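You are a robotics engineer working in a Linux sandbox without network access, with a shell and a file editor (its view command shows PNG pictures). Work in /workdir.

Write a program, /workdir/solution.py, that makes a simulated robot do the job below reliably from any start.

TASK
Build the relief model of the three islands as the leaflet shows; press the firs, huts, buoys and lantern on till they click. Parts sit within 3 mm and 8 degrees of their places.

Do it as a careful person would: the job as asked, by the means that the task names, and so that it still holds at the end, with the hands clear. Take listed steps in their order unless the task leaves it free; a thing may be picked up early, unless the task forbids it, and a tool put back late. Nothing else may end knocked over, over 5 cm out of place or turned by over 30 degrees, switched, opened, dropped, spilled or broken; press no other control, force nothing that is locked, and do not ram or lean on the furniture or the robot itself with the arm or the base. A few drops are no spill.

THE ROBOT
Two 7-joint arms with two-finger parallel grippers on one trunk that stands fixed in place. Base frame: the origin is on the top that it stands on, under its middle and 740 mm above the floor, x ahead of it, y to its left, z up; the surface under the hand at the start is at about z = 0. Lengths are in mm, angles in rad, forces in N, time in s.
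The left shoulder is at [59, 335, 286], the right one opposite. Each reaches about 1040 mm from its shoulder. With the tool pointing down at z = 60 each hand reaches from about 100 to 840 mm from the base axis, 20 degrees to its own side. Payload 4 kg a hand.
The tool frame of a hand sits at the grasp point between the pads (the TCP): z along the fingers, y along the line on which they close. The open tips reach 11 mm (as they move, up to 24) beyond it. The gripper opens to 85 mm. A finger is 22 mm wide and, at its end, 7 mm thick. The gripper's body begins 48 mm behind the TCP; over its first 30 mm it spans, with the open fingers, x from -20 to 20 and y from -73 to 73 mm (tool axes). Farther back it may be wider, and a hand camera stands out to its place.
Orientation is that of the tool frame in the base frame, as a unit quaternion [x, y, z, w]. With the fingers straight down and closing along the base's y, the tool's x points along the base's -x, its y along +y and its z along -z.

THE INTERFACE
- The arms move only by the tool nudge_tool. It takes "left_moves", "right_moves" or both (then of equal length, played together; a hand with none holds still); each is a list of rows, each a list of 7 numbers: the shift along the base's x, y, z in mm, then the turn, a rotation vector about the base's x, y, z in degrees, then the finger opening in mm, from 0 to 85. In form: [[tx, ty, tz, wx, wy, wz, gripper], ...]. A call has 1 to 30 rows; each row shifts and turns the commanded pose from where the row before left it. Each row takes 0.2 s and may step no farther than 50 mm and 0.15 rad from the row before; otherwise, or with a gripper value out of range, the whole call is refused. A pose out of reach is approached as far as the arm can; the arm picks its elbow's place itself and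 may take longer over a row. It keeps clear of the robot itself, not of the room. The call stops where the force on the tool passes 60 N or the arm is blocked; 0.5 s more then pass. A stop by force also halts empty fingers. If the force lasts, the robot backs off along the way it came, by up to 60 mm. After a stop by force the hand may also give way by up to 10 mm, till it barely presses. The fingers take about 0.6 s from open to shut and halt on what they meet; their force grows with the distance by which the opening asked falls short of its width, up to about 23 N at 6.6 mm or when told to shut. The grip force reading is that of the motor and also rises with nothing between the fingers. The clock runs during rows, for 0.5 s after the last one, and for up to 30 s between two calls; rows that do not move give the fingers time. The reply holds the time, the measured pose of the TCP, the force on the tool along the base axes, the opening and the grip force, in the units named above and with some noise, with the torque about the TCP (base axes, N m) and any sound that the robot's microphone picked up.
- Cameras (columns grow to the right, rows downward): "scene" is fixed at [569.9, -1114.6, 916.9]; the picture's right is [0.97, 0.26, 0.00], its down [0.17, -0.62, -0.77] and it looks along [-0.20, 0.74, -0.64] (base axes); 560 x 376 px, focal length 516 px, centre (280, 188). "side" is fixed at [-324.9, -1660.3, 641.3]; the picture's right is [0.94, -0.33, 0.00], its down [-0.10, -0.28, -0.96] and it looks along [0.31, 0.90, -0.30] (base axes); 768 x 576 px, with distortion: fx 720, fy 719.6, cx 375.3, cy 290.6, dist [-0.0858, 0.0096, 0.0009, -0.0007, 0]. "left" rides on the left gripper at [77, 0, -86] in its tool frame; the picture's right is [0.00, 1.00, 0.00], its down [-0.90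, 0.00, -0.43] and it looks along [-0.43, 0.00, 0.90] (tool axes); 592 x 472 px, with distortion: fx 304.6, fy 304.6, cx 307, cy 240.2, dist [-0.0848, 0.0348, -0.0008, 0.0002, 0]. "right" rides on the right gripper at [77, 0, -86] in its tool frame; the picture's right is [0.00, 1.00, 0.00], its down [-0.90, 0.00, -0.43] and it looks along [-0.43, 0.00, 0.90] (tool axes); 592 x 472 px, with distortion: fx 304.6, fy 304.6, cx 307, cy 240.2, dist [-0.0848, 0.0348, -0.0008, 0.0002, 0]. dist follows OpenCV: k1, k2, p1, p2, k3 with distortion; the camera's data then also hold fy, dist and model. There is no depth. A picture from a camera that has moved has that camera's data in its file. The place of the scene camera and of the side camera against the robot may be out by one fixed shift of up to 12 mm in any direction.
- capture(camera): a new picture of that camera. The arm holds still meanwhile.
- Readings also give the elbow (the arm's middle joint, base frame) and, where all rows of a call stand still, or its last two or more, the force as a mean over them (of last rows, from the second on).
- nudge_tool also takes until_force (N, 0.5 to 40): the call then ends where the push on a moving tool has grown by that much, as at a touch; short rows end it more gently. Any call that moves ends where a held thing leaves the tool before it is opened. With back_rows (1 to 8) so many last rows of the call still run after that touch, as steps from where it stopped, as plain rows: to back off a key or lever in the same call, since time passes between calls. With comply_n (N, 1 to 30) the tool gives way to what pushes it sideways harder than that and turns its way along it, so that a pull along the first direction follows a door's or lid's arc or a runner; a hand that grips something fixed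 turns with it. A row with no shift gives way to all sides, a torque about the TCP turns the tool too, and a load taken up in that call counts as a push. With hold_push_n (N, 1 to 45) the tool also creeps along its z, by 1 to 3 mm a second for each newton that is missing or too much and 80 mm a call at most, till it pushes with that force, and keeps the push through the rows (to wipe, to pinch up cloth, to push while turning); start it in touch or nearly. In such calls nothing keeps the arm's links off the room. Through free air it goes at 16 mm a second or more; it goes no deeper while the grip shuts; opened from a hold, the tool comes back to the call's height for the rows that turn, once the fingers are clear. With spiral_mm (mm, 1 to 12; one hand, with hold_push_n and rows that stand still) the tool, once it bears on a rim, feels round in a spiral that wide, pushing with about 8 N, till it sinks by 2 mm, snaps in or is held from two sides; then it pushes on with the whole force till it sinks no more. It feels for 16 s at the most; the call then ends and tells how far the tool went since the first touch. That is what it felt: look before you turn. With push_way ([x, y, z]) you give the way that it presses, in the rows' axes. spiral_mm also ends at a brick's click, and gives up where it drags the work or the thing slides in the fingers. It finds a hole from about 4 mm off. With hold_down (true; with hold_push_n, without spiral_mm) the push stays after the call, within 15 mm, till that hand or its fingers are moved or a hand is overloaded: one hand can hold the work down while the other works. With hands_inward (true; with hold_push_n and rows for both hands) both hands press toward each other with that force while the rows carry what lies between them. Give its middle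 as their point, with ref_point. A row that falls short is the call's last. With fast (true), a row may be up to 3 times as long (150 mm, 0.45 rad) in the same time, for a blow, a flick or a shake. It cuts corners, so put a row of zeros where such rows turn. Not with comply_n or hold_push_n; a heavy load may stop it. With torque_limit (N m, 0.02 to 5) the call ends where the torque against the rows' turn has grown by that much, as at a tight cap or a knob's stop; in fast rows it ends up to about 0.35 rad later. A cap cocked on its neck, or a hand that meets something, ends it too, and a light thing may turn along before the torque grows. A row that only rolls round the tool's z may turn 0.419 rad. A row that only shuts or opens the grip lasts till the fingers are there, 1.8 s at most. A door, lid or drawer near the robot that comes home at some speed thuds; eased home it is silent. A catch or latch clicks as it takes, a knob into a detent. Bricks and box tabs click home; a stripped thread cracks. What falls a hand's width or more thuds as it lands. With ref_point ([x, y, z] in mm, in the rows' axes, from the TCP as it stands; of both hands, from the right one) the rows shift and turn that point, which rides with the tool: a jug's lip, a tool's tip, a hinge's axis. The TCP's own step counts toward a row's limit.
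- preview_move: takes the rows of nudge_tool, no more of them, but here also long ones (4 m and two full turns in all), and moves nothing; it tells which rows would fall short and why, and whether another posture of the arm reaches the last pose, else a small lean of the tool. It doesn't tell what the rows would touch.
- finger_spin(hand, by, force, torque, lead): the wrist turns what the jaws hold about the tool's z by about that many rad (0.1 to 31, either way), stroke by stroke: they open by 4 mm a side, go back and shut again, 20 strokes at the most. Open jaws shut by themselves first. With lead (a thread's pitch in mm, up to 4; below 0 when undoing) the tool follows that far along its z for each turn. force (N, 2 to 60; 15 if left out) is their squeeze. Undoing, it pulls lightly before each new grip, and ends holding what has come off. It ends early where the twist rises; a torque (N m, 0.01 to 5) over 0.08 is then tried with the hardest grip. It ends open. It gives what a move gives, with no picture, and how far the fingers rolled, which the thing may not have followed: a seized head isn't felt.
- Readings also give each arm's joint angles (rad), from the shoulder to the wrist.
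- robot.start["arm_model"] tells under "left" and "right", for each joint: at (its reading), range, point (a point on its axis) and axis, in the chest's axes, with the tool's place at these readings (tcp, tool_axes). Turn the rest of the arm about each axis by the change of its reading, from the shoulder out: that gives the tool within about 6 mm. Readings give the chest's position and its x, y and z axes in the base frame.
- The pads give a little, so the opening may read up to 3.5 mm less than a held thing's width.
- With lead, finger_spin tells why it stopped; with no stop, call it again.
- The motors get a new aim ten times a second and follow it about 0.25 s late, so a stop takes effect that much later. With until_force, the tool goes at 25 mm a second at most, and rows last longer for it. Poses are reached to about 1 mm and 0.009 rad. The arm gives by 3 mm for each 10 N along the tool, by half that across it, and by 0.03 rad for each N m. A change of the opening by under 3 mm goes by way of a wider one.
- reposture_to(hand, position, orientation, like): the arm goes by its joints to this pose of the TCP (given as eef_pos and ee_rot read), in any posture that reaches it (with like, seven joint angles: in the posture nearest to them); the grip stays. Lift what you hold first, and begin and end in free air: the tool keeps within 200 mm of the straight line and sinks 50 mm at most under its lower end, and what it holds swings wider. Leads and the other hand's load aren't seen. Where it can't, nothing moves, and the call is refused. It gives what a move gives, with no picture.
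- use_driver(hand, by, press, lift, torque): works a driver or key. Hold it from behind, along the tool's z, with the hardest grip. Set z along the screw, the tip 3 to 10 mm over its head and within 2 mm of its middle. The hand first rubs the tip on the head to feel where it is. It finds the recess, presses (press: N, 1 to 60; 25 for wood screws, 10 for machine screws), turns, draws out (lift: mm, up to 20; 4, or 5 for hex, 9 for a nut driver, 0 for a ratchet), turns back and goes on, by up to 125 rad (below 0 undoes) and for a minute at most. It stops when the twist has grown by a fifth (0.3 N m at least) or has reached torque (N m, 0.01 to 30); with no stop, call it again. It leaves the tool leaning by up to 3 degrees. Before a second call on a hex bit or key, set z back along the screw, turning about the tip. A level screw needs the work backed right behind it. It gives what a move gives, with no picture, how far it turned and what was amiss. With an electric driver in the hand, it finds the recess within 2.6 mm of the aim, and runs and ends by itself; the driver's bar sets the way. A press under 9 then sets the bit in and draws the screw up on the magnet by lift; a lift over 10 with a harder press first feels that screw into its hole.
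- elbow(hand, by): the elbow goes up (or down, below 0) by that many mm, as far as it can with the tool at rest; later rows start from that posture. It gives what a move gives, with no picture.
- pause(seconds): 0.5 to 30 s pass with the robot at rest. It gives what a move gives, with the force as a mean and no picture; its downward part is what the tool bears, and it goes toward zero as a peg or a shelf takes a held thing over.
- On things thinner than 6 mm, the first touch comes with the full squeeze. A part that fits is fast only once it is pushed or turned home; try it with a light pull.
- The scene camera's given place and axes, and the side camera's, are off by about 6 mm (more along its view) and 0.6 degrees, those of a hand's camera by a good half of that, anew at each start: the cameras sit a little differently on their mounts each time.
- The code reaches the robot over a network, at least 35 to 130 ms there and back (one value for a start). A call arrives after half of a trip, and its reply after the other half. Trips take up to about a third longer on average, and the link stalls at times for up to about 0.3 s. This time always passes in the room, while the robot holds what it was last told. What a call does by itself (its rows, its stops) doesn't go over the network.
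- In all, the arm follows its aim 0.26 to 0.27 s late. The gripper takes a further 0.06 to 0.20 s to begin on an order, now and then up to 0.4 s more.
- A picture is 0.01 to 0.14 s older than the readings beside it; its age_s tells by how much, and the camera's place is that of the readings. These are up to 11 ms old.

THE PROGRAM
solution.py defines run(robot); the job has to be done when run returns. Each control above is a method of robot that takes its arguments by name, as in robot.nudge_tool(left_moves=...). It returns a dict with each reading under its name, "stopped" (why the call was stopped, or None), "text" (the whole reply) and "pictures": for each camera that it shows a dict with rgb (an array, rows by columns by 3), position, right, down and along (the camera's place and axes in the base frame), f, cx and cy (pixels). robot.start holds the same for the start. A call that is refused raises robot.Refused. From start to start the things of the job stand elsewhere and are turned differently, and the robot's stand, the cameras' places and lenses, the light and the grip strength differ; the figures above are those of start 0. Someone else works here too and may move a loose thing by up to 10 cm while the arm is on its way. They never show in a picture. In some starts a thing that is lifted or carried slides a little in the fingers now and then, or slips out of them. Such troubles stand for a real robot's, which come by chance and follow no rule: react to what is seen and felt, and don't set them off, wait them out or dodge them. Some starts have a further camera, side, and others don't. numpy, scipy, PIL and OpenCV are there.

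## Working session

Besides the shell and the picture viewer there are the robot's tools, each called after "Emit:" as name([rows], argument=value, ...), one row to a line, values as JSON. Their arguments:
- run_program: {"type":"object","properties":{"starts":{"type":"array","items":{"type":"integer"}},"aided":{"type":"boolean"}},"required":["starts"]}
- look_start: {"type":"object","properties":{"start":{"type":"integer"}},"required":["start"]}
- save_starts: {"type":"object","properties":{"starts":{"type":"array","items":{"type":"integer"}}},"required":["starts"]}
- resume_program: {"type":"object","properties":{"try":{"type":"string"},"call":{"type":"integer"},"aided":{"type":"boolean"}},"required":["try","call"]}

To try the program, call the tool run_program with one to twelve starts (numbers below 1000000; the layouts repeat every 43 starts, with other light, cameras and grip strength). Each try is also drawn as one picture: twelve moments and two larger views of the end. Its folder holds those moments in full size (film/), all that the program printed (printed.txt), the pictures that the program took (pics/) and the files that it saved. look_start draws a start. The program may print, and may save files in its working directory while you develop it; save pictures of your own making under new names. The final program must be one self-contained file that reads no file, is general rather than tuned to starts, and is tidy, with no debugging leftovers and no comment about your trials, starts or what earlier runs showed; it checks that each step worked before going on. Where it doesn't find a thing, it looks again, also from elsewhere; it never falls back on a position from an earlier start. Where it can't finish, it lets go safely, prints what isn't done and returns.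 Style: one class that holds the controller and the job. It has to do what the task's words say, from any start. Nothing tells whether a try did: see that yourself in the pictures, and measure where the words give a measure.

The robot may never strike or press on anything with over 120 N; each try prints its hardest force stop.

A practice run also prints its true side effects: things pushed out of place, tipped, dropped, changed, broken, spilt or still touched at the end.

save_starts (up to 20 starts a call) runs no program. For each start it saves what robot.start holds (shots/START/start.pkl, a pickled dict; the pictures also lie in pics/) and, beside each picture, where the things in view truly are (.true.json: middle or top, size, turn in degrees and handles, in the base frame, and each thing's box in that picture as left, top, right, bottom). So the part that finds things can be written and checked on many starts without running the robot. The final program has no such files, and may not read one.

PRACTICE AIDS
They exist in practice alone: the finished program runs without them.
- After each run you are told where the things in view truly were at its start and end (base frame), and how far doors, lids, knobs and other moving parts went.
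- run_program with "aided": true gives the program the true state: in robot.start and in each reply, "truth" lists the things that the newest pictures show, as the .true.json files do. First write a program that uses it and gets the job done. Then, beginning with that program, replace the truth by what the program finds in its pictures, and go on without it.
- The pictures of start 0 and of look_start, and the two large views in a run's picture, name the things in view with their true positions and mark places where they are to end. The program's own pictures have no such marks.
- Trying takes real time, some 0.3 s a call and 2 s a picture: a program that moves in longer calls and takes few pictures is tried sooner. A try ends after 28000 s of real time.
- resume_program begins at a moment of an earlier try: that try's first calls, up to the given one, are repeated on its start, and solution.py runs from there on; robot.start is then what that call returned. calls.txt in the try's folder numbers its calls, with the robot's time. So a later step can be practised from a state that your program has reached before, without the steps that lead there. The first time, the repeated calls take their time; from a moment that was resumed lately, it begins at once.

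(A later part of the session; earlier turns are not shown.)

View /workdir/view/a.png

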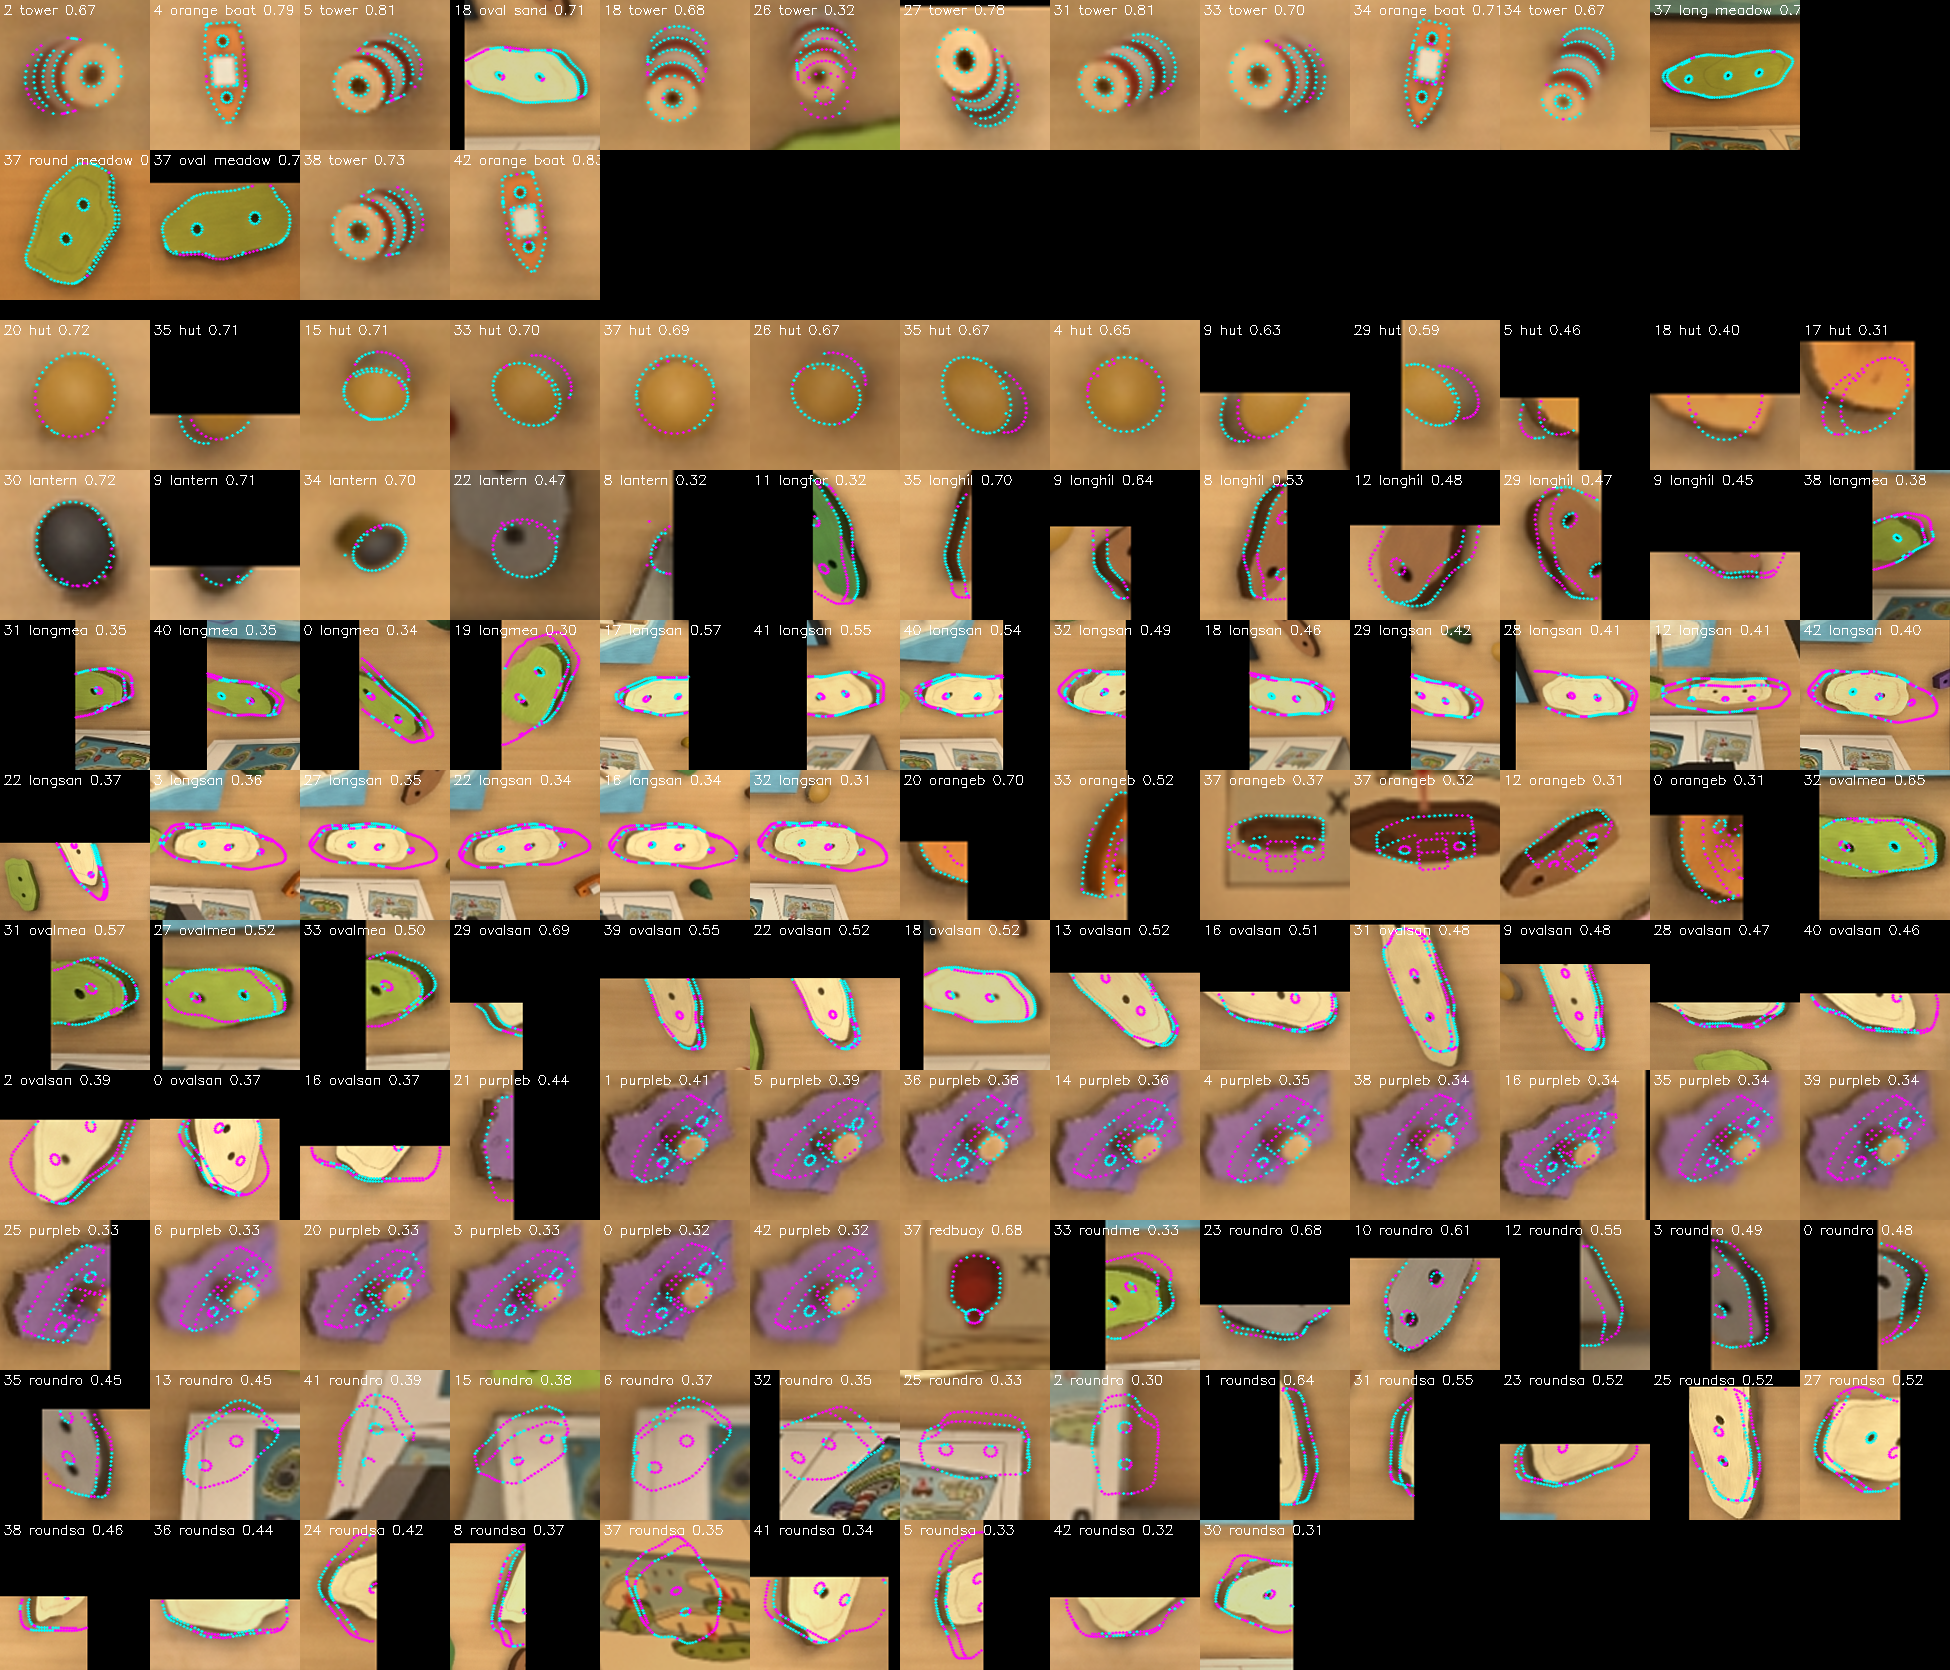

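```bash
cd /workdir; ls -la . src dev runs; cat build.sh; cat src/a_head.py src/b_kit.py
```

```text
.:
total 44
drwxr-xr-x  9 agent agent 4096 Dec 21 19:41 .
drwxr-xr-x 22 root  root  4096 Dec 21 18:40 ..
-rwxr-xr-x  1 agent agent  217 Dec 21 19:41 build.sh
drwxr-xr-x  3 agent agent 4096 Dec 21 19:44 dev
drwxr-xr-x  2 agent agent 4096 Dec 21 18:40 pics
drwxr-xr-x  7 agent agent 4096 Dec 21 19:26 runs
drwxr-xr-x 51 agent agent 4096 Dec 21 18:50 shots
-rw-r--r--  1 agent agent 2761 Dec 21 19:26 solution.py
drwxr-xr-x  2 agent agent 4096 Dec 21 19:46 src
drwxr-xr-x  3 agent agent 4096 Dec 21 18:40 start0
drwxr-xr-x  2 agent agent 4096 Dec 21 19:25 view

dev:
total 53900
drwxr-xr-x 3 agent agent     4096 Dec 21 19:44 .
drwxr-xr-x 9 agent agent     4096 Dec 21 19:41 ..
drwxr-xr-x 2 agent agent     4096 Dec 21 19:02 __pycache__
-rw-r--r-- 1 agent agent     1760 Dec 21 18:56 ba1.py
-rw-r--r-- 1 agent agent 25173310 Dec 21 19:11 boardcams.pkl
-rw-r--r-- 1 agent agent 25173344 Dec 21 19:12 boardcams2.pkl
-rw-r--r-- 1 agent agent     1447 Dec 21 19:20 c1.py
-rw-r--r-- 1 agent agent     2585 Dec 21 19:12 cam.py
-rw-r--r-- 1 agent agent     1256 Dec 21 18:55 k1.py
-rw-r--r-- 1 agent agent      744 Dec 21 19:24 k2.py
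-rw-r--r-- 1 agent agent     1302 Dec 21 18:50 lib0.py
-rw-r--r-- 1 agent agent     3675 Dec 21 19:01 lib1.py
-rw-r--r-- 1 agent agent     3279 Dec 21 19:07 m1.py
-rw-r--r-- 1 agent agent     1664 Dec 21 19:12 m2.py
-rw-r--r-- 1 agent agent     1802 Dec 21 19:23 m3.py
-rw-r--r-- 1 agent agent     4982 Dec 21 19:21 m4.py
-rw-r--r-- 1 agent agent      278 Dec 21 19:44 mount0.pkl
-rw-r--r-- 1 agent agent  4725128 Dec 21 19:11 ortho.npy
-rw-r--r-- 1 agent agent     4054 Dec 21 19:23 outl.pkl
-rw-r--r-- 1 agent agent      336 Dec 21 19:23 pegs.npy
-rw-r--r-- 1 agent agent    39986 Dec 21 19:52 sol.py
-rw-r--r-- 1 agent agent     2066 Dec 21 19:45 vt.py

runs:
total 28
drwxr-xr-x 7 agent agent 4096 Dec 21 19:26 .
drwxr-xr-x 9 agent agent 4096 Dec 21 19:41 ..
drwxr-xr-x 4 agent agent 4096 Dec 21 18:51 004_start0
drwxr-xr-x 4 agent agent 4096 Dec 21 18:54 005_start0
drwxr-xr-x 4 agent agent 4096 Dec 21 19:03 006_start0
drwxr-xr-x 4 agent agent 4096 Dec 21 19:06 007_start0
drwxr-xr-x 4 agent agent 4096 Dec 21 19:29 008_start0

src:
total 56
drwxr-xr-x 2 agent agent  4096 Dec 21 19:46 .
drwxr-xr-x 9 agent agent  4096 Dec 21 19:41 ..
-rw-r--r-- 1 agent agent  1917 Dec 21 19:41 a_head.py
-rw-r--r-- 1 agent agent 10140 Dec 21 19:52 b_kit.py
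-rw-r--r-- 1 agent agent 10695 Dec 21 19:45 c_vision.py
-rw-r--r-- 1 agent agent  7020 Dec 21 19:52 d_find.py
-rw-r--r-- 1 agent agent  6456 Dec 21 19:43 e_arm.py
-rw-r--r-- 1 agent agent  3768 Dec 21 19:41 outlines.txt
#!/bin/bash
cd /workdir/src
python3 - <<'P'
import glob
s=''.join(open(f).read() for f in sorted(glob.glob('?_*.py')))
s=s.replace('#OUTLINES\n',open('outlines.txt').read())
open('/workdir/dev/sol.py','w').write(s)
P
"""Builds the relief model of the three islands, step by step as the leaflet shows.

Lengths are in mm and poses are 4 x 4 matrices. The functions at the top describe the kit, match
it to pictures and model the arms; the class ReliefBuilder controls the robot and does the job.
"""
from types import SimpleNamespace as Record

import cv2
import numpy as np
from scipy import ndimage
from scipy.spatial import ConvexHull, cKDTree
from scipy.spatial.transform import Rotation

UP = np.array([0.0, 0.0, 1.0])


# ---------------------------------------------------------------- poses

def frame(at=(0, 0, 0), yaw=0.0, turn=None):
    """The pose at a point, turned by yaw degrees about z or by the matrix turn."""
    pose = np.eye(4)
    pose[:3, :3] = spin((0, 0, np.radians(yaw))) if turn is None else turn
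    pose[:3, 3] = at
    return pose


def spin(vector):
    return Rotation.from_rotvec(vector).as_matrix()


def spin_vector(turn):
    return Rotation.from_matrix(turn).as_rotvec()


def apply(pose, points):
    return np.asarray(points, float) @ pose[:3, :3].T + pose[:3, 3]


def inverse(pose):
    return frame(-pose[:3, :3].T @ pose[:3, 3], turn=pose[:3, :3].T)


def twist(step):
    """The pose made of a shift (mm) and a rotation vector (degrees)."""
    return frame(step[:3], turn=spin(np.radians(step[3:])))


def shifted(pose, by):
    return frame(pose[:3, 3] + by, turn=pose[:3, :3])


def tilt_of(pose):
    """The angle in degrees between the pose's z and the vertical."""
    return np.degrees(np.arccos(np.clip(pose[2, 2], -1, 1)))


def heading_of(pose):
    return np.degrees(np.arctan2(pose[1, 0], pose[0, 0]))


def unit(vectors):
    return vectors / np.maximum(np.linalg.norm(vectors, axis=-1, keepdims=True), 1e-9)


def lattice(xs, ys, z):
    """Points at height z, in rows of equal y."""
    x, y = np.meshgrid(xs, ys)
    return np.stack([x, y, np.full(x.shape, float(z))], -1)


# ---------------------------------------------------------------- the kit

# Red, green and blue, in a picture that is balanced on the colour of the table.
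COLOURS = {
    'any': (0, 0, 0), 'table': (200, 152, 95), 'sea': (112, 160, 170), 'shoal': (136, 175, 179),
    'surf': (175, 200, 193), 'beach': (230, 208, 165), 'rim': (25, 35, 38),
    'sand': (238, 213, 148), 'meadow': (162, 171, 66), 'forest': (80, 114, 55),
    'hilltop': (152, 103, 64), 'rock': (162, 144, 121), 'fir': (52, 72, 37), 'red': (160, 48, 28),
    'yellow': (200, 155, 40), 'white': (225, 203, 170), 'wood': (215, 165, 108),
    'thatch': (180, 128, 53), 'slate': (80, 71, 61), 'orange': (205, 116, 48),
    'purple': (118, 80, 114),
}
INK = {name: number for number, name in enumerate(COLOURS)}
PALETTE = np.array(list(COLOURS.values()), np.float32)
WARM_SHADE = np.array([0.13, -0.03, -0.2], np.float32)

BOARD_SIZE = (280.0, 190.0)
BOARD_TOP = 18.0
LAYER_HEIGHT = 11.0
# Islands, buoys and boats on the board: x, y and heading of each; then x and height of its pegs.
SITES = {
    'long': ((-54.76, 44.23, 9.95), ((-18, 53), (18, 53), (64, 31))),
    'round': ((87.25, -13.29, 62.0), ((-12.5, 31), (12.5, 86))),
    'oval': ((-67.15, -50.02, -8.05), ((-20, 31), (20, 31))),
    'yellow buoy': ((117.95, -74.0, 0.0), ((0, 9),)),
    'red buoy': ((36.0, -17.9, 0.0), ((0, 9),)),
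    'purple boat': ((101.03, 69.84, 172.0), ((-13, 11), (13, 11))),
    'orange boat': ((25.9, -66.21, 12.0), ((-13, 11), (13, 11))),
}
# The leaflet's order: the part, its site, its x on the site and the number of layers under it.
STEPS = (
    ('long sand', 'long', 0, 0), ('oval sand', 'oval', 0, 0), ('round sand', 'round', 0, 0),
    ('long meadow', 'long', 0, 1), ('oval meadow', 'oval', 0, 1), ('round meadow', 'round', 0, 1),
    ('round rock', 'round', 0, 2), ('long forest', 'long', 0, 2), ('long hilltop', 'long', 0, 3),
    ('tower', 'round', 12.5, 3), ('lantern', 'round', 12.5, 7),
    ('fir', 'long', 64, 2), ('fir', 'long', 18, 4), ('fir', 'long', -18, 4),
    ('hut', 'oval', 20, 2), ('hut', 'oval', -20, 2),
    ('yellow buoy', 'yellow buoy', 0, 0), ('red buoy', 'red buoy', 0, 0),
    ('purple boat', 'purple boat', 0, 0), ('orange boat', 'orange boat', 0, 0),
)
CLICKING = ('lantern', 'fir', 'hut', 'yellow buoy', 'red buoy')
#OUTLINES
HULL = [(26, 0), (19.7, 4.8), (9, 9), (-9, 8.8), (-20, 7.2), (-20, -7.2), (-9, -8.8), (9, -9),
        (19.7, -4.8)]
# Turned parts: radius and height of each ring from the foot up, with the colour above that ring.
PROFILES = {
    'tower': ((12.8, 0, 'white'), (12, 11, 'red'), (11.2, 22, 'white'), (10.3, 33, 'red'),
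              (9.5, 44, 'wood')),
    'lantern': ((9.2, 0, 'slate'), (9.2, 2, 'yellow'), (8.9, 12, 'slate'), (10.1, 12, 'slate'),
                (10.1, 13, 'slate'), (0.4, 20.7, 'slate')),
    'fir': ((10.3, 0, 'fir'), (10.3, 11, 'fir'), (7.6, 18, 'fir'), (8.3, 18, 'fir'),
            (4.4, 27, 'fir'), (5.1, 27, 'fir'), (0.4, 37.4, 'fir')),
    'hut': ((11.5, 0, 'white'), (11.5, 12, 'thatch'), (13, 12, 'thatch'), (13, 13, 'thatch'),
            (0.4, 26.6, 'thatch')),
    'yellow buoy': ((7.8, 0, 'yellow'), (7.8, 11, 'yellow'), (2.6, 20, 'yellow'),
                    (2.6, 24, 'yellow')),
    'red buoy': ((7.8, 0, 'red'), (7.8, 11, 'red'), (2.6, 20, 'red'), (2.6, 24, 'red')),
}


def circle(radius, x=0.0, corners=20):
    angles = np.arange(corners) * 2 * np.pi / corners
    return np.c_[x + radius * np.cos(angles), radius * np.sin(angles)]


def rectangle(length, width, x=0.0):
    return np.array([(-1, -1), (1, -1), (1, 1), (-1, 1)]) * (length / 2, width / 2) + (x, 0)


def subdivided(outline, spacing):
    """The same closed outline with no side longer than spacing."""
    outline = np.asarray(outline, float)
    return np.vstack([np.linspace(a, b, int(np.linalg.norm(b - a) // spacing) + 1, endpoint=False)
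                      for a, b in zip(outline, np.roll(outline, -1, 0))])


def widened(outline, by):
    outline = np.asarray(outline, float)
    sides = unit(np.roll(outline, -1, 0) - outline)
    along = unit(sides + np.roll(sides, 1, 0))
    return outline + by * np.c_[along[:, 1], -along[:, 0]] / (along * sides).sum(1)[:, None]


def ring(outline, z):
    return np.c_[outline, np.full(len(outline), float(z))]


def loft(rings, colours):
    """The faces, as (corners, colour, colour around), of a solid made of stacked rings."""
    faces = [(rings[0][::-1], colours[0], None), (rings[-1], colours[-1], None)]
    for low, high, colour in zip(rings, rings[1:], colours):
        faces += [(np.array([low[j - 1], low[j], high[j], high[j - 1]]), colour, None)
                  for j in range(len(low))]
    return faces


def prism(outline, low, high, side, top):
    return loft([ring(outline, low), ring(outline, high)], [side, top])


def holes(xs, radius, z, around, downward=False):
    return [(ring(circle(radius, x, 12), z)[::-1 if downward else 1], 'any', around) for x in xs]


def make_shape(pieces, spacing=3.0):
    """Turns lists of faces, later lists drawn over earlier ones, into a shape that can be matched.

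    Besides the faces it holds samples of their edges, each with the faces on its two sides.
    """
    faces = [face for piece in pieces for face in piece]
    corners = [face[0] for face in faces]
    normals = unit(np.array([np.cross(c, np.roll(c, -1, 0)).sum(0) for c in corners]))
    sides = {(tuple(a.round(2)), tuple(b.round(2))): number for number, c in enumerate(corners)
             for a, b in zip(c, np.roll(c, -1, 0))}
    samples = []
    for (a, b), face in sides.items():
        other = sides.get((b, a), face)
        inner, outer = faces[face][1], faces[face][2] or faces[other][1]
        sharp = inner != outer or normals[face] @ normals[other] < 0.3
        crease = sharp and (len(corners[face]), face) >= (len(corners[other]), other)
        a, b = np.array(a), np.array(b)
        count = int(np.linalg.norm(b - a) // spacing) + 1
        samples += [(a + (b - a) * (k + 0.5) / count, unit(b - a), face, other, INK[inner],
                     INK[outer], crease) for k in range(count)]
    names = ('points', 'tangents', 'face', 'other', 'inner', 'outer', 'crease')
    vertices = np.vstack(corners)
    return Record(
        vertices=vertices, starts=np.cumsum([0] + [len(c) for c in corners]), normals=normals,
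        centres=np.array([c.mean(0) for c in corners]), inks=[INK[face[1]] for face in faces],
        ranks=np.array([rank for rank, piece in enumerate(pieces) for _ in piece]),
        edges=Record(**dict(zip(names, map(np.array, zip(*samples))))),
        low=vertices.min(0), high=vertices.max(0), middle=(vertices.min(0) + vertices.max(0)) / 2)


def skin(outline, low, high, spacing=4.0):
    """Points on the walls and the top of a prism, as an obstacle."""
    outline = np.asarray(outline, np.float32)
    inside = lattice(*(np.arange(a, b, 2 * spacing) for a, b in
                       zip(outline.min(0), outline.max(0))), high).reshape(-1, 3)
    inside = inside[[cv2.pointPolygonTest(outline, (x, y), False) > 0 for x, y, _ in inside]]
    heights = np.linspace(high, low, int((high - low) // (2 * spacing)) + 2)
    return np.vstack([ring(subdivided(outline, spacing), z) for z in heights] + [inside])


def site_pose(site, x=0.0, z=0.0):
    """The pose on the board of a point of a site, z above the board's top."""
    across, along, heading = SITES[site][0]
    return frame((across, along, BOARD_TOP + z), heading) @ frame((x, 0, 0))


def make_part(kind):
    """The shape of a part, with its key colour, its outline and its skin."""
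    if kind in PROFILES:
        profile = PROFILES[kind]
        rings = [ring(circle(radius), z) for radius, z, _ in profile]
        pieces = [loft(rings, [colour for _, _, colour in profile]),
                  holes([0], 3.5, 0, profile[0][2], downward=True)]
        if kind == 'tower':
            pieces.append(holes([0], 3.7, profile[-1][1], 'wood'))
        key = {'tower': 'red', 'lantern': 'slate'}.get(kind, profile[-1][2])
        outline, points = circle(max(row[0] for row in profile)), np.vstack(rings)
    elif kind in OUTLINES:
        site, key = kind.split()
        outline = np.array(OUTLINES[kind])
        xs = [x for x, _ in SITES[site][1] if x < outline[:, 0].max()]
        pieces = [prism(outline, 0, LAYER_HEIGHT, key, key),
                  holes(xs, 3.6, LAYER_HEIGHT, key) + holes(xs, 3.6, 0, key, downward=True)]
        points = skin(outline, 0, LAYER_HEIGHT)
    else:
        key, outline, cabin = kind.split()[0], np.array(HULL, float), rectangle(13, 11)
        pieces = [prism(outline, 0, 12, key, key),
                  holes([-13, 13], 2.5, 12, key) + holes([-13, 13], 2.5, 0, key, downward=True),
                  prism(cabin, 12, 20, 'white', 'white')]
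        points = np.vstack([skin(outline, 0, 12), skin(cabin, 12, 20)])
    shape = make_shape(pieces)
    shape.key, shape.outline, shape.skin, shape.turned = key, outline, points, kind in PROFILES
    return shape


def make_board():
    """The shapes of the printed board and of its pegs."""
    outline = subdivided(rectangle(*BOARD_SIZE), 30)
    pieces = [prism(outline, 0, BOARD_TOP, 'rim', 'sea'), [], []]
    pegs, points = [], []
    for site, (_, site_pegs) in SITES.items():
        place = site_pose(site)
        if site + ' sand' in OUTLINES:
            coast = OUTLINES[site + ' sand']
            pieces[1].append((apply(place, ring(widened(coast, 6.0), 0)), 'surf', 'shoal'))
            pieces[2].append((apply(place, ring(widened(coast, -0.3), 0)), 'beach', 'surf'))
        elif site in PROFILES:
            pieces[2].append((apply(place, ring(circle(8.6), 0)), site.split()[0], 'sea'))
        for x, height in site_pegs:
            around = apply(place, ring(circle(3.2, x, 6), 0))[:, :2]
            pegs.append(prism(around, BOARD_TOP, BOARD_TOP + height, 'wood', 'wood'))
            points.append(skin(around, BOARD_TOP, BOARD_TOP + height))
    board, pegs = make_shape(pieces, 5.0), make_shape(pegs, 100.0)
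    board.skin, pegs.skin = skin(outline, 0, BOARD_TOP, 6.0), np.vstack(points)
    return board, pegs
```

```bash
cd /workdir; cat src/c_vision.py src/d_find.py
```

```text
# ---------------------------------------------------------------- pictures

def table_gain(rgb):
    """The gains that give the table its usual colour, or None where too little of it shows."""
    logs = np.log(np.asarray(rgb, float)[::4, ::4].reshape(-1, 3) + 1)
    hues = logs - logs[:, [1]]
    table = PALETTE[INK['table']]
    centre = np.log(table / table[1])
    for width in (2.0, 1.4, 1.0, 1.0):
        near = (np.abs(hues - centre) < np.array([0.05, 1, 0.09]) * width).all(1)
        near &= logs[:, 0] > 4.5
        if near.mean() < 0.03:
            return None
        centre = np.median(hues[near], 0)
    return table / np.exp(np.percentile(logs[near, 1], 70) + centre)


def make_view(picture, gain):
    """A picture with its colours balanced by the gains, and its camera."""
    image = (picture['rgb'] * gain).astype(np.float32)
    axes = np.array([picture['right'], picture['down'], picture['along']]).T
    return Record(image=image, hidden=np.zeros(image.shape[:2], np.uint8),
                  pose=frame(picture['position'], turn=Rotation.from_matrix(axes).as_matrix()),
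                  focal=np.array([picture['f'], picture.get('fy', picture['f'])]),
                  centre=np.array([picture['cx'], picture['cy']]),
                  lens=np.array(picture.get('dist', np.zeros(5)), float))


def distort(view, x, y):
    k1, k2, p1, p2, k3 = view.lens
    r = x * x + y * y
    gain = 1 + r * (k1 + r * (k2 + r * k3))
    return (x * gain + 2 * p1 * x * y + p2 * (r + 2 * x * x),
            y * gain + p1 * (r + 2 * y * y) + 2 * p2 * x * y)


def project(view, points, camera=None):
    """The pixels of points of the base frame."""
    camera = view.pose if camera is None else camera
    local = (points - camera[:3, 3]) @ camera[:3, :3]
    flat = local[..., :2] / np.maximum(local[..., 2:], 1e-3)
    flat = flat / np.maximum(np.linalg.norm(flat, axis=-1, keepdims=True) / 2, 1)
    return np.stack(distort(view, flat[..., 0], flat[..., 1]), -1) * view.focal + view.centre


def cast(view, pixels, z):
    """The points at height z that are seen at the pixels; NaN where there is none."""
    seen = (np.asarray(pixels, float) - view.centre) / view.focal
    flat = seen.copy()
    for _ in range(8):
        flat += seen - np.stack(distort(view, flat[..., 0], flat[..., 1]), -1)
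    rays = np.insert(flat, 2, 1, axis=-1) @ view.pose[:3, :3].T
    drop = np.where(rays[..., 2:] < -0.05, rays[..., 2:], np.nan)
    return view.pose[:3, 3] + rays * (z - view.pose[2, 3]) / drop


def sample(image, pixels, how=cv2.INTER_LINEAR, beyond=0):
    """The image's values at an array of pixels with rows and columns."""
    return cv2.remap(image, np.asarray(pixels, np.float32), None, how, borderValue=(beyond,) * 4)


def is_hidden(mask, pixels):
    return sample(mask, pixels[None], cv2.INTER_NEAREST, 1)[0] > 0


def mismatch(rgb, colour, darkest=0.15):
    """How far colours are from a colour in any shade, in units of their usual scatter.

    Shade may be neutral, or warm where the light comes off the table.
    """
    shade = (rgb * colour).sum(-1) / np.maximum((colour * colour).sum(-1), 1)
    expected = colour * np.clip(shade, darkest, 1.3)[..., None]
    warmer = expected * WARM_SHADE * np.clip(2.2 * (1 - shade), 0, 1)[..., None]
    along = ((rgb - expected) * warmer).sum(-1) / np.maximum((warmer * warmer).sum(-1), 1e-3)
    expected = expected + warmer * np.clip(along, 0, 1)[..., None]
    purity = 1 - colour.min(-1) / np.maximum(colour.max(-1), 1)
    scatter = 4 + np.linalg.norm(expected, axis=-1) * (0.02 + 0.05 * purity ** 2)
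    return np.linalg.norm(rgb - expected, axis=-1) / scatter


def likeness(rgb, inks):
    return np.where(inks == INK['any'], 1, 1 / (1 + (mismatch(rgb, PALETTE[inks]) / 2) ** 4))


def facing(view, shape, pose):
    eye = apply(inverse(pose), view.pose[:3, 3])
    return ((eye - shape.centres) * shape.normals).sum(1) > 0, eye


def paint(view, shape, pose, canvas):
    """Draws the shape with the numbers of its colours, plus one."""
    front, eye = facing(view, shape, pose)
    pixels = np.round(project(view, apply(pose, shape.vertices)) * 8).astype(np.int32)
    is_cap = np.diff(shape.starts) > 4
    order = np.lexsort((-np.linalg.norm(shape.centres - eye, axis=1), is_cap, shape.ranks))
    for face in order[front[order]]:
        cv2.fillPoly(canvas, [pixels[shape.starts[face]:shape.starts[face + 1]]],
                     shape.inks[face] + 1, shift=3)
    return canvas


def masked(view, things):
    """The view's mask of hidden pixels, with the given (shape, pose) pairs added."""
    canvas = np.zeros_like(view.hidden)
    for shape, pose in things:
        paint(view, shape, pose, canvas)
    return view.hidden | cv2.dilate(canvas, np.ones((7, 7), np.uint8))


def visible_edges(view, shape, pose, hidden, creases):
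    """The edge samples that the camera should see, with their pixels and outward normals."""
    edges = shape.edges
    front, _ = facing(view, shape, pose)
    rim = front[edges.face] & ~front[edges.other]
    crease = front[edges.face] & front[edges.other] & edges.crease
    chosen = np.flatnonzero(rim | (crease & (creases | (edges.inner != edges.outer))))
    points = edges.points[chosen]
    pixels = project(view, apply(pose, points))
    along = unit(project(view, apply(pose, points + 0.1 * edges.tangents[chosen])) - pixels)
    normals = np.c_[-along[:, 1], along[:, 0]]
    drawn = paint(view, shape, pose, np.zeros_like(hidden))
    within, without = (sample(drawn, (pixels + side * normals)[None], cv2.INTER_NEAREST)[0]
                       for side in (-1.3, 1.8))
    inner = edges.inner[chosen]
    outer = np.where(rim[chosen], np.maximum(without.astype(int) - 1, 0), edges.outer[chosen])
    printed = (edges.face == edges.other)[chosen]
    keep = (within == inner + 1) & np.where(rim[chosen], outer != inner,
                                            printed | (without == outer + 1))
    count = keep.sum()
    keep &= ~is_hidden(hidden, pixels - 2 * normals) & ~is_hidden(hidden, pixels + 2 * normals)
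    return Record(points=points[keep], pixels=pixels[keep], normals=normals[keep],
                  inner=inner[keep], outer=outer[keep], drawn=drawn,
                  share=keep.sum() / max(count, 1))


def trace_edges(view, edges, reach):
    """Looks along each edge's normal for the step in colour; adds where it is and how clear."""
    steps = np.arange(-reach - 2.5, reach + 2.6, 0.5)
    rgb = sample(view.image, edges.pixels[:, None] + edges.normals[:, None] * steps[:, None],
                 cv2.INTER_CUBIC)
    change = np.linalg.norm(rgb[:, 4:] - rgb[:, :-4], axis=2)[:, 2:-2]
    light = np.linalg.norm(rgb, axis=2)
    contrast = change / (np.maximum(light[:, 6:-2], light[:, 2:-6]) + 40)
    inner, outer = edges.inner[:, None], edges.outer[:, None]
    own = likeness(rgb, inner)
    beyond = np.where(outer == INK['any'], 1 - 0.5 * own[:, 8:], likeness(rgb[:, 8:], outer))
    clear = contrast ** 2 / (contrast ** 2 + 0.01) * (0.15 + 0.85 * own[:, :-8] * beyond)
    peak = (change[:, 1:-1] >= change[:, :-2]) & (change[:, 1:-1] >= change[:, 2:])
    clear = clear[:, 1:-1] * peak
    best = np.argmax(clear * np.exp(-0.5 * (steps[5:-5] / reach) ** 2), axis=1)
    rows = np.arange(len(best))
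    before, at, after = (change[rows, best + k] for k in range(3))
    fine = 0.25 * (after - before) / np.maximum(2 * at - before - after, 1e-3)
    edges.offsets = steps[5:-5][best] + np.clip(fine, -0.25, 0.25)
    edges.found = edges.pixels + edges.normals * edges.offsets[:, None]
    edges.weights = np.minimum(clear[rows, best] / 0.25, 1)
    return edges


def edge_errors(view, edges, pose, camera=None):
    seen = project(view, apply(pose, edges.points), camera)
    return ((seen - edges.found) * edges.normals).sum(1)


def settle(errors, weights, start, spread, scale):
    """One robust Gauss-Newton step on errors(x) in pixels, with x expected within spread of 0."""
    base = errors(start)
    slope = np.array([(errors(start + 0.01 * axis) - base) / 0.01 for axis in np.eye(len(start))]).T
    step = np.zeros(len(start))
    for width in (3 * scale, 2 * scale, scale, scale):
        trust = weights / (1 + ((base + slope @ step) / width) ** 2) ** 2 / max(scale, 0.7) ** 2
        step = -np.linalg.solve(slope.T * trust @ slope + np.diag(1 / spread ** 2),
                                slope.T * trust @ base + start / spread ** 2)
    return start + step


def fit(view, shape, pose, spread, reaches=(6, 4, 2.5, 2), hidden=None, axes=np.eye(3)):
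    """Moves the shape from the pose onto its edges in the picture and rates the match.

    spread gives the expected errors of the pose along and about the axes, in mm and degrees.
    """
    hidden = view.hidden if hidden is None else hidden
    pivot = frame(apply(pose, shape.middle), turn=axes)
    rest = inverse(pivot) @ pose
    step, spread = np.zeros(6), np.array(spread, float)
    failed = Record(pose=pose, score=0.0, share=0.0)
    for reach in reaches:
        edges = visible_edges(view, shape, pivot @ twist(step) @ rest, hidden, reach < 3)
        if len(edges.points) < 8:
            return failed
        trace_edges(view, edges, reach)
        step = settle(lambda x: edge_errors(view, edges, pivot @ twist(x) @ rest), edges.weights,
                      step, spread, reach / 3)
    pose = pivot @ twist(step) @ rest
    close = edges.weights / (1 + (edge_errors(view, edges, pose) / 0.9) ** 4)
    core = (cv2.erode(edges.drawn, None) == cv2.dilate(edges.drawn, None)) & (hidden == 0)
    core &= edges.drawn > 1
    if not core.any():
        return failed
    every = 1 + core.sum() // 3000
    fill = likeness(view.image[core][::every], edges.drawn[core][::every] - 1).mean()
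    return Record(pose=pose, score=close.mean() * fill, share=edges.share, edges=edges,
                  close=close.mean(), fill=fill)


def solve_mount(sightings, board, mount):
    """Fits the board's pose and the camera's pose on the tool to (view, edges) pairs.

    Returns both poses and the median error, in pixels, of the worst view.
    """
    def poses(x):
        return board @ frame((x[0], x[1], 0), x[2]), mount @ twist(x[3:])

    def errors(x):
        pose, camera = poses(x)
        return [edge_errors(view, edges, pose, view.tool @ camera) for view, edges in sightings]

    weights = np.concatenate([edges.weights for _, edges in sightings])
    x, spread = np.zeros(9), np.array([20, 20, 5, 3, 3, 3, 0.5, 0.5, 0.5])
    for scale in (10, 4, 1.5, 0.7, 0.7):
        x = settle(lambda x: np.concatenate(errors(x)), weights, x, spread, scale)
    return (*poses(x), max(np.median(np.abs(error)) for error in errors(x)))


# ---------------------------------------------------------------- finding things

# The least and greatest log(red / green), log(blue / green) and log brightness of key colours.
KEY_RANGES = {
    'table': ((0.19, -0.58, 4.0), (0.33, -0.32, 6.0)),
    'sea': ((-0.8, -0.08, 4.0), (-0.18, 0.3, 6.0)),
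    'sand': ((-0.08, -0.52, 4.8), (0.19, -0.25, 6.0)),
    'meadow': ((-0.14, -1.25, 4.2), (0.07, -0.68, 5.3)),
    'forest': ((-0.55, -0.95, 3.9), (-0.15, -0.48, 4.9)),
    'hilltop': ((0.335, -0.62, 4.1), (0.48, -0.34, 4.95)),
    'rock': ((0.04, -0.29, 4.35), (0.21, -0.07, 5.2)),
    'fir': ((-0.55, -0.9, 3.0), (0.03, -0.38, 4.5)),
    'red': ((0.68, -0.8, 3.3), (1.5, -0.15, 5.0)),
    'yellow': ((0.14, -1.8, 3.8), (0.39, -0.92, 5.2)),
    'thatch': ((0.24, -1.05, 4.2), (0.41, -0.62, 5.1)),
    'slate': ((0.02, -0.3, 3.4), (0.23, 0.0, 4.6)),
    'orange': ((0.47, -1.6, 3.7), (0.82, -0.58, 5.1)),
    'purple': ((0.22, 0.05, 3.5), (0.62, 0.65, 5.1)),
}
BROKEN_KEYS = ('red', 'orange', 'purple')
SIGHT = 680.0


def colour_mask(view, key):
    if not hasattr(view, 'hues'):
        red, green, blue = cv2.split(np.log(cv2.GaussianBlur(view.image, (0, 0), 0.7) + 6))
        view.hues = cv2.merge([red - green, blue - green, (red + green + blue) / 3])
    return (cv2.inRange(view.hues, *KEY_RANGES[key]) > 0) & (view.hidden == 0)


def blobs(view, key):
    """The pixels of each patch of a key colour; where bands or a cabin cut it, of each group."""
    mask = colour_mask(view, key).view(np.uint8)
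    if key in BROKEN_KEYS:
        gap = int(4500 / view.pose[2, 3]) | 1
        mask = cv2.morphologyEx(mask, cv2.MORPH_OPEN, np.ones((2, 1)))
        labels, _ = ndimage.label(cv2.dilate(mask, np.ones((gap, gap))))
        labels *= mask
    else:
        labels, _ = ndimage.label(cv2.morphologyEx(mask, cv2.MORPH_OPEN, np.ones((3, 3))))
    for number, box in enumerate(ndimage.find_objects(labels), 1):
        rows, columns = np.nonzero(labels[box] == number)
        if len(rows) >= 10:
            yield np.c_[columns + box[1].start, rows + box[0].start]


def long_axis(points):
    """The heading in degrees along which the points spread most."""
    _, vectors = np.linalg.eigh(np.cov(points[:, :2].T))
    return np.degrees(np.arctan2(vectors[1, 1], vectors[0, 1]))


def key_pixels(view, shape, pose):
    drawn = paint(view, shape, pose, np.zeros_like(view.hidden))
    found = cv2.findNonZero(((drawn == INK[shape.key] + 1) & (view.hidden == 0)).view(np.uint8))
    return np.zeros((0, 2)) if found is None else found[:, 0]


def pose_on_blob(view, shape, rest, blob, yaw):
    """The resting pose, turned by yaw, whose key colour covers the blob; None if sizes differ."""
    middle = apply(rest, shape.middle)
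    seen = cast(view, blob.mean(0), middle[2])
    pose = frame(seen * (1, 1, 0), yaw) @ frame(-middle * (1, 1, 0)) @ rest
    pixels = key_pixels(view, shape, pose)
    if len(pixels) < 4 or not 0.2 < len(blob) / len(pixels) < 2.5:
        return None
    pose = shifted(pose, seen - cast(view, pixels.mean(0), middle[2]))
    return pose if np.isfinite(pose).all() else None


def match_blob(view, shape, blob, rests):
    """The best match of the shape, in one of the resting poses, to a blob of its key colour."""
    best = None
    points = cast(view, blob[::1 + len(blob) // 200], rests[0][2, 3] + shape.middle[2])
    size = np.linalg.norm(shape.high - shape.low)
    if not np.isfinite(points).all():
        return None
    if not 0.12 * size < np.ptp(points, axis=0).max() < 1.6 * size:
        return None
    reach = np.clip(1500 / np.linalg.norm(points.mean(0) - view.pose[:3, 3]), 4, 10)
    for rest in rests:
        standing = shape.turned and abs(rest[2, 2]) > 0.99
        turns = [0] if standing else range(0, 360, 45 if shape.turned else 180)
        for turn in turns:
            pose = pose_on_blob(view, shape, rest, blob, long_axis(points) + turn)
            if pose is None:
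                continue
            spread = (6, 6, 0.01, 0.01, 0.01, 0.01 if standing else 12)
            match = fit(view, shape, pose, spread, (reach, 0.6 * reach, 2.5, 2))
            if match.share > 0.4 and (best is None or match.score > best.score):
                best = match
    return best


def table_around(view, match):
    """The share of a match's surroundings that looks like the table."""
    inside = (match.edges.drawn > 0).view(np.uint8)
    around = cv2.dilate(inside, np.ones((15, 15))) > cv2.dilate(inside, np.ones((5, 5)))
    around &= view.hidden == 0
    return colour_mask(view, 'table')[around].mean() if around.any() else 0.0


def find_board(view, board):
    """The pose at which the board's blue best covers the blue in the view, and how well."""
    cell = 6.0
    grid = lattice(np.arange(-100, 760, cell), np.arange(-1250, 850, cell), BOARD_TOP)
    pixels = project(view, grid)
    seen = sample(view.hidden, pixels, cv2.INTER_NEAREST, 1) == 0
    blue = seen * (sample(colour_mask(view, 'sea').astype(np.float32), pixels) * 2 - 1)
    above = Record(pose=frame((0, 0, 1e5), turn=DOWNWARD @ spin((0, 0, np.pi))), lens=np.zeros(5),
                   focal=np.full(2, 1e5 / cell), centre=np.full(2, 32.0))
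    best = (-1.0, None)
    for yaw in range(0, 360, 5):
        drawn = paint(above, board, frame(yaw=yaw), np.zeros((65, 65), np.uint8))[::-1]
        water = (drawn == INK['sea'] + 1).astype(np.float32)
        land = (drawn == INK['beach'] + 1) | (cv2.dilate(drawn, np.ones((7, 7))) > 0) & (drawn == 0)
        pattern = (water / water.sum() - land / land.sum()).astype(np.float32) / 2
        _, score, _, (column, row) = cv2.minMaxLoc(cv2.matchTemplate(blue, pattern, cv2.TM_CCORR))
        if score > best[0]:
            best = (score, frame(grid[row + 32, column + 32] * (1, 1, 0), yaw))
    return best


def detect(view, shapes, rests=None, near=None, radius=None):
    """All matches of the shapes (by kind) in the view, the best first, none overlapping another.

    rests gives the resting poses to try for each kind; without it the parts stand upright.
    """
    matches = []
    for key in {shape.key for shape in shapes.values()}:
        for blob in blobs(view, key):
            spot = cast(view, blob.mean(0), LAYER_HEIGHT)
            if not np.linalg.norm(spot - view.pose[:3, 3]) < SIGHT:
                continue
            if near is not None and np.linalg.norm(spot[:2] - near[:2]) > radius:
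                continue
            for kind, shape in shapes.items():
                if shape.key == key:
                    match = match_blob(view, shape, blob, rests[kind] if rests else [np.eye(4)])
                    if match and match.score > 0.3:
                        match.kind, match.middle = kind, apply(match.pose, shape.middle)
                        matches.append(match)
    kept = []
    for match in sorted(matches, key=lambda match: -match.score):
        if all(np.linalg.norm((match.middle - other.middle)[:2]) > 12 for other in kept):
            kept.append(match)
    return kept
```

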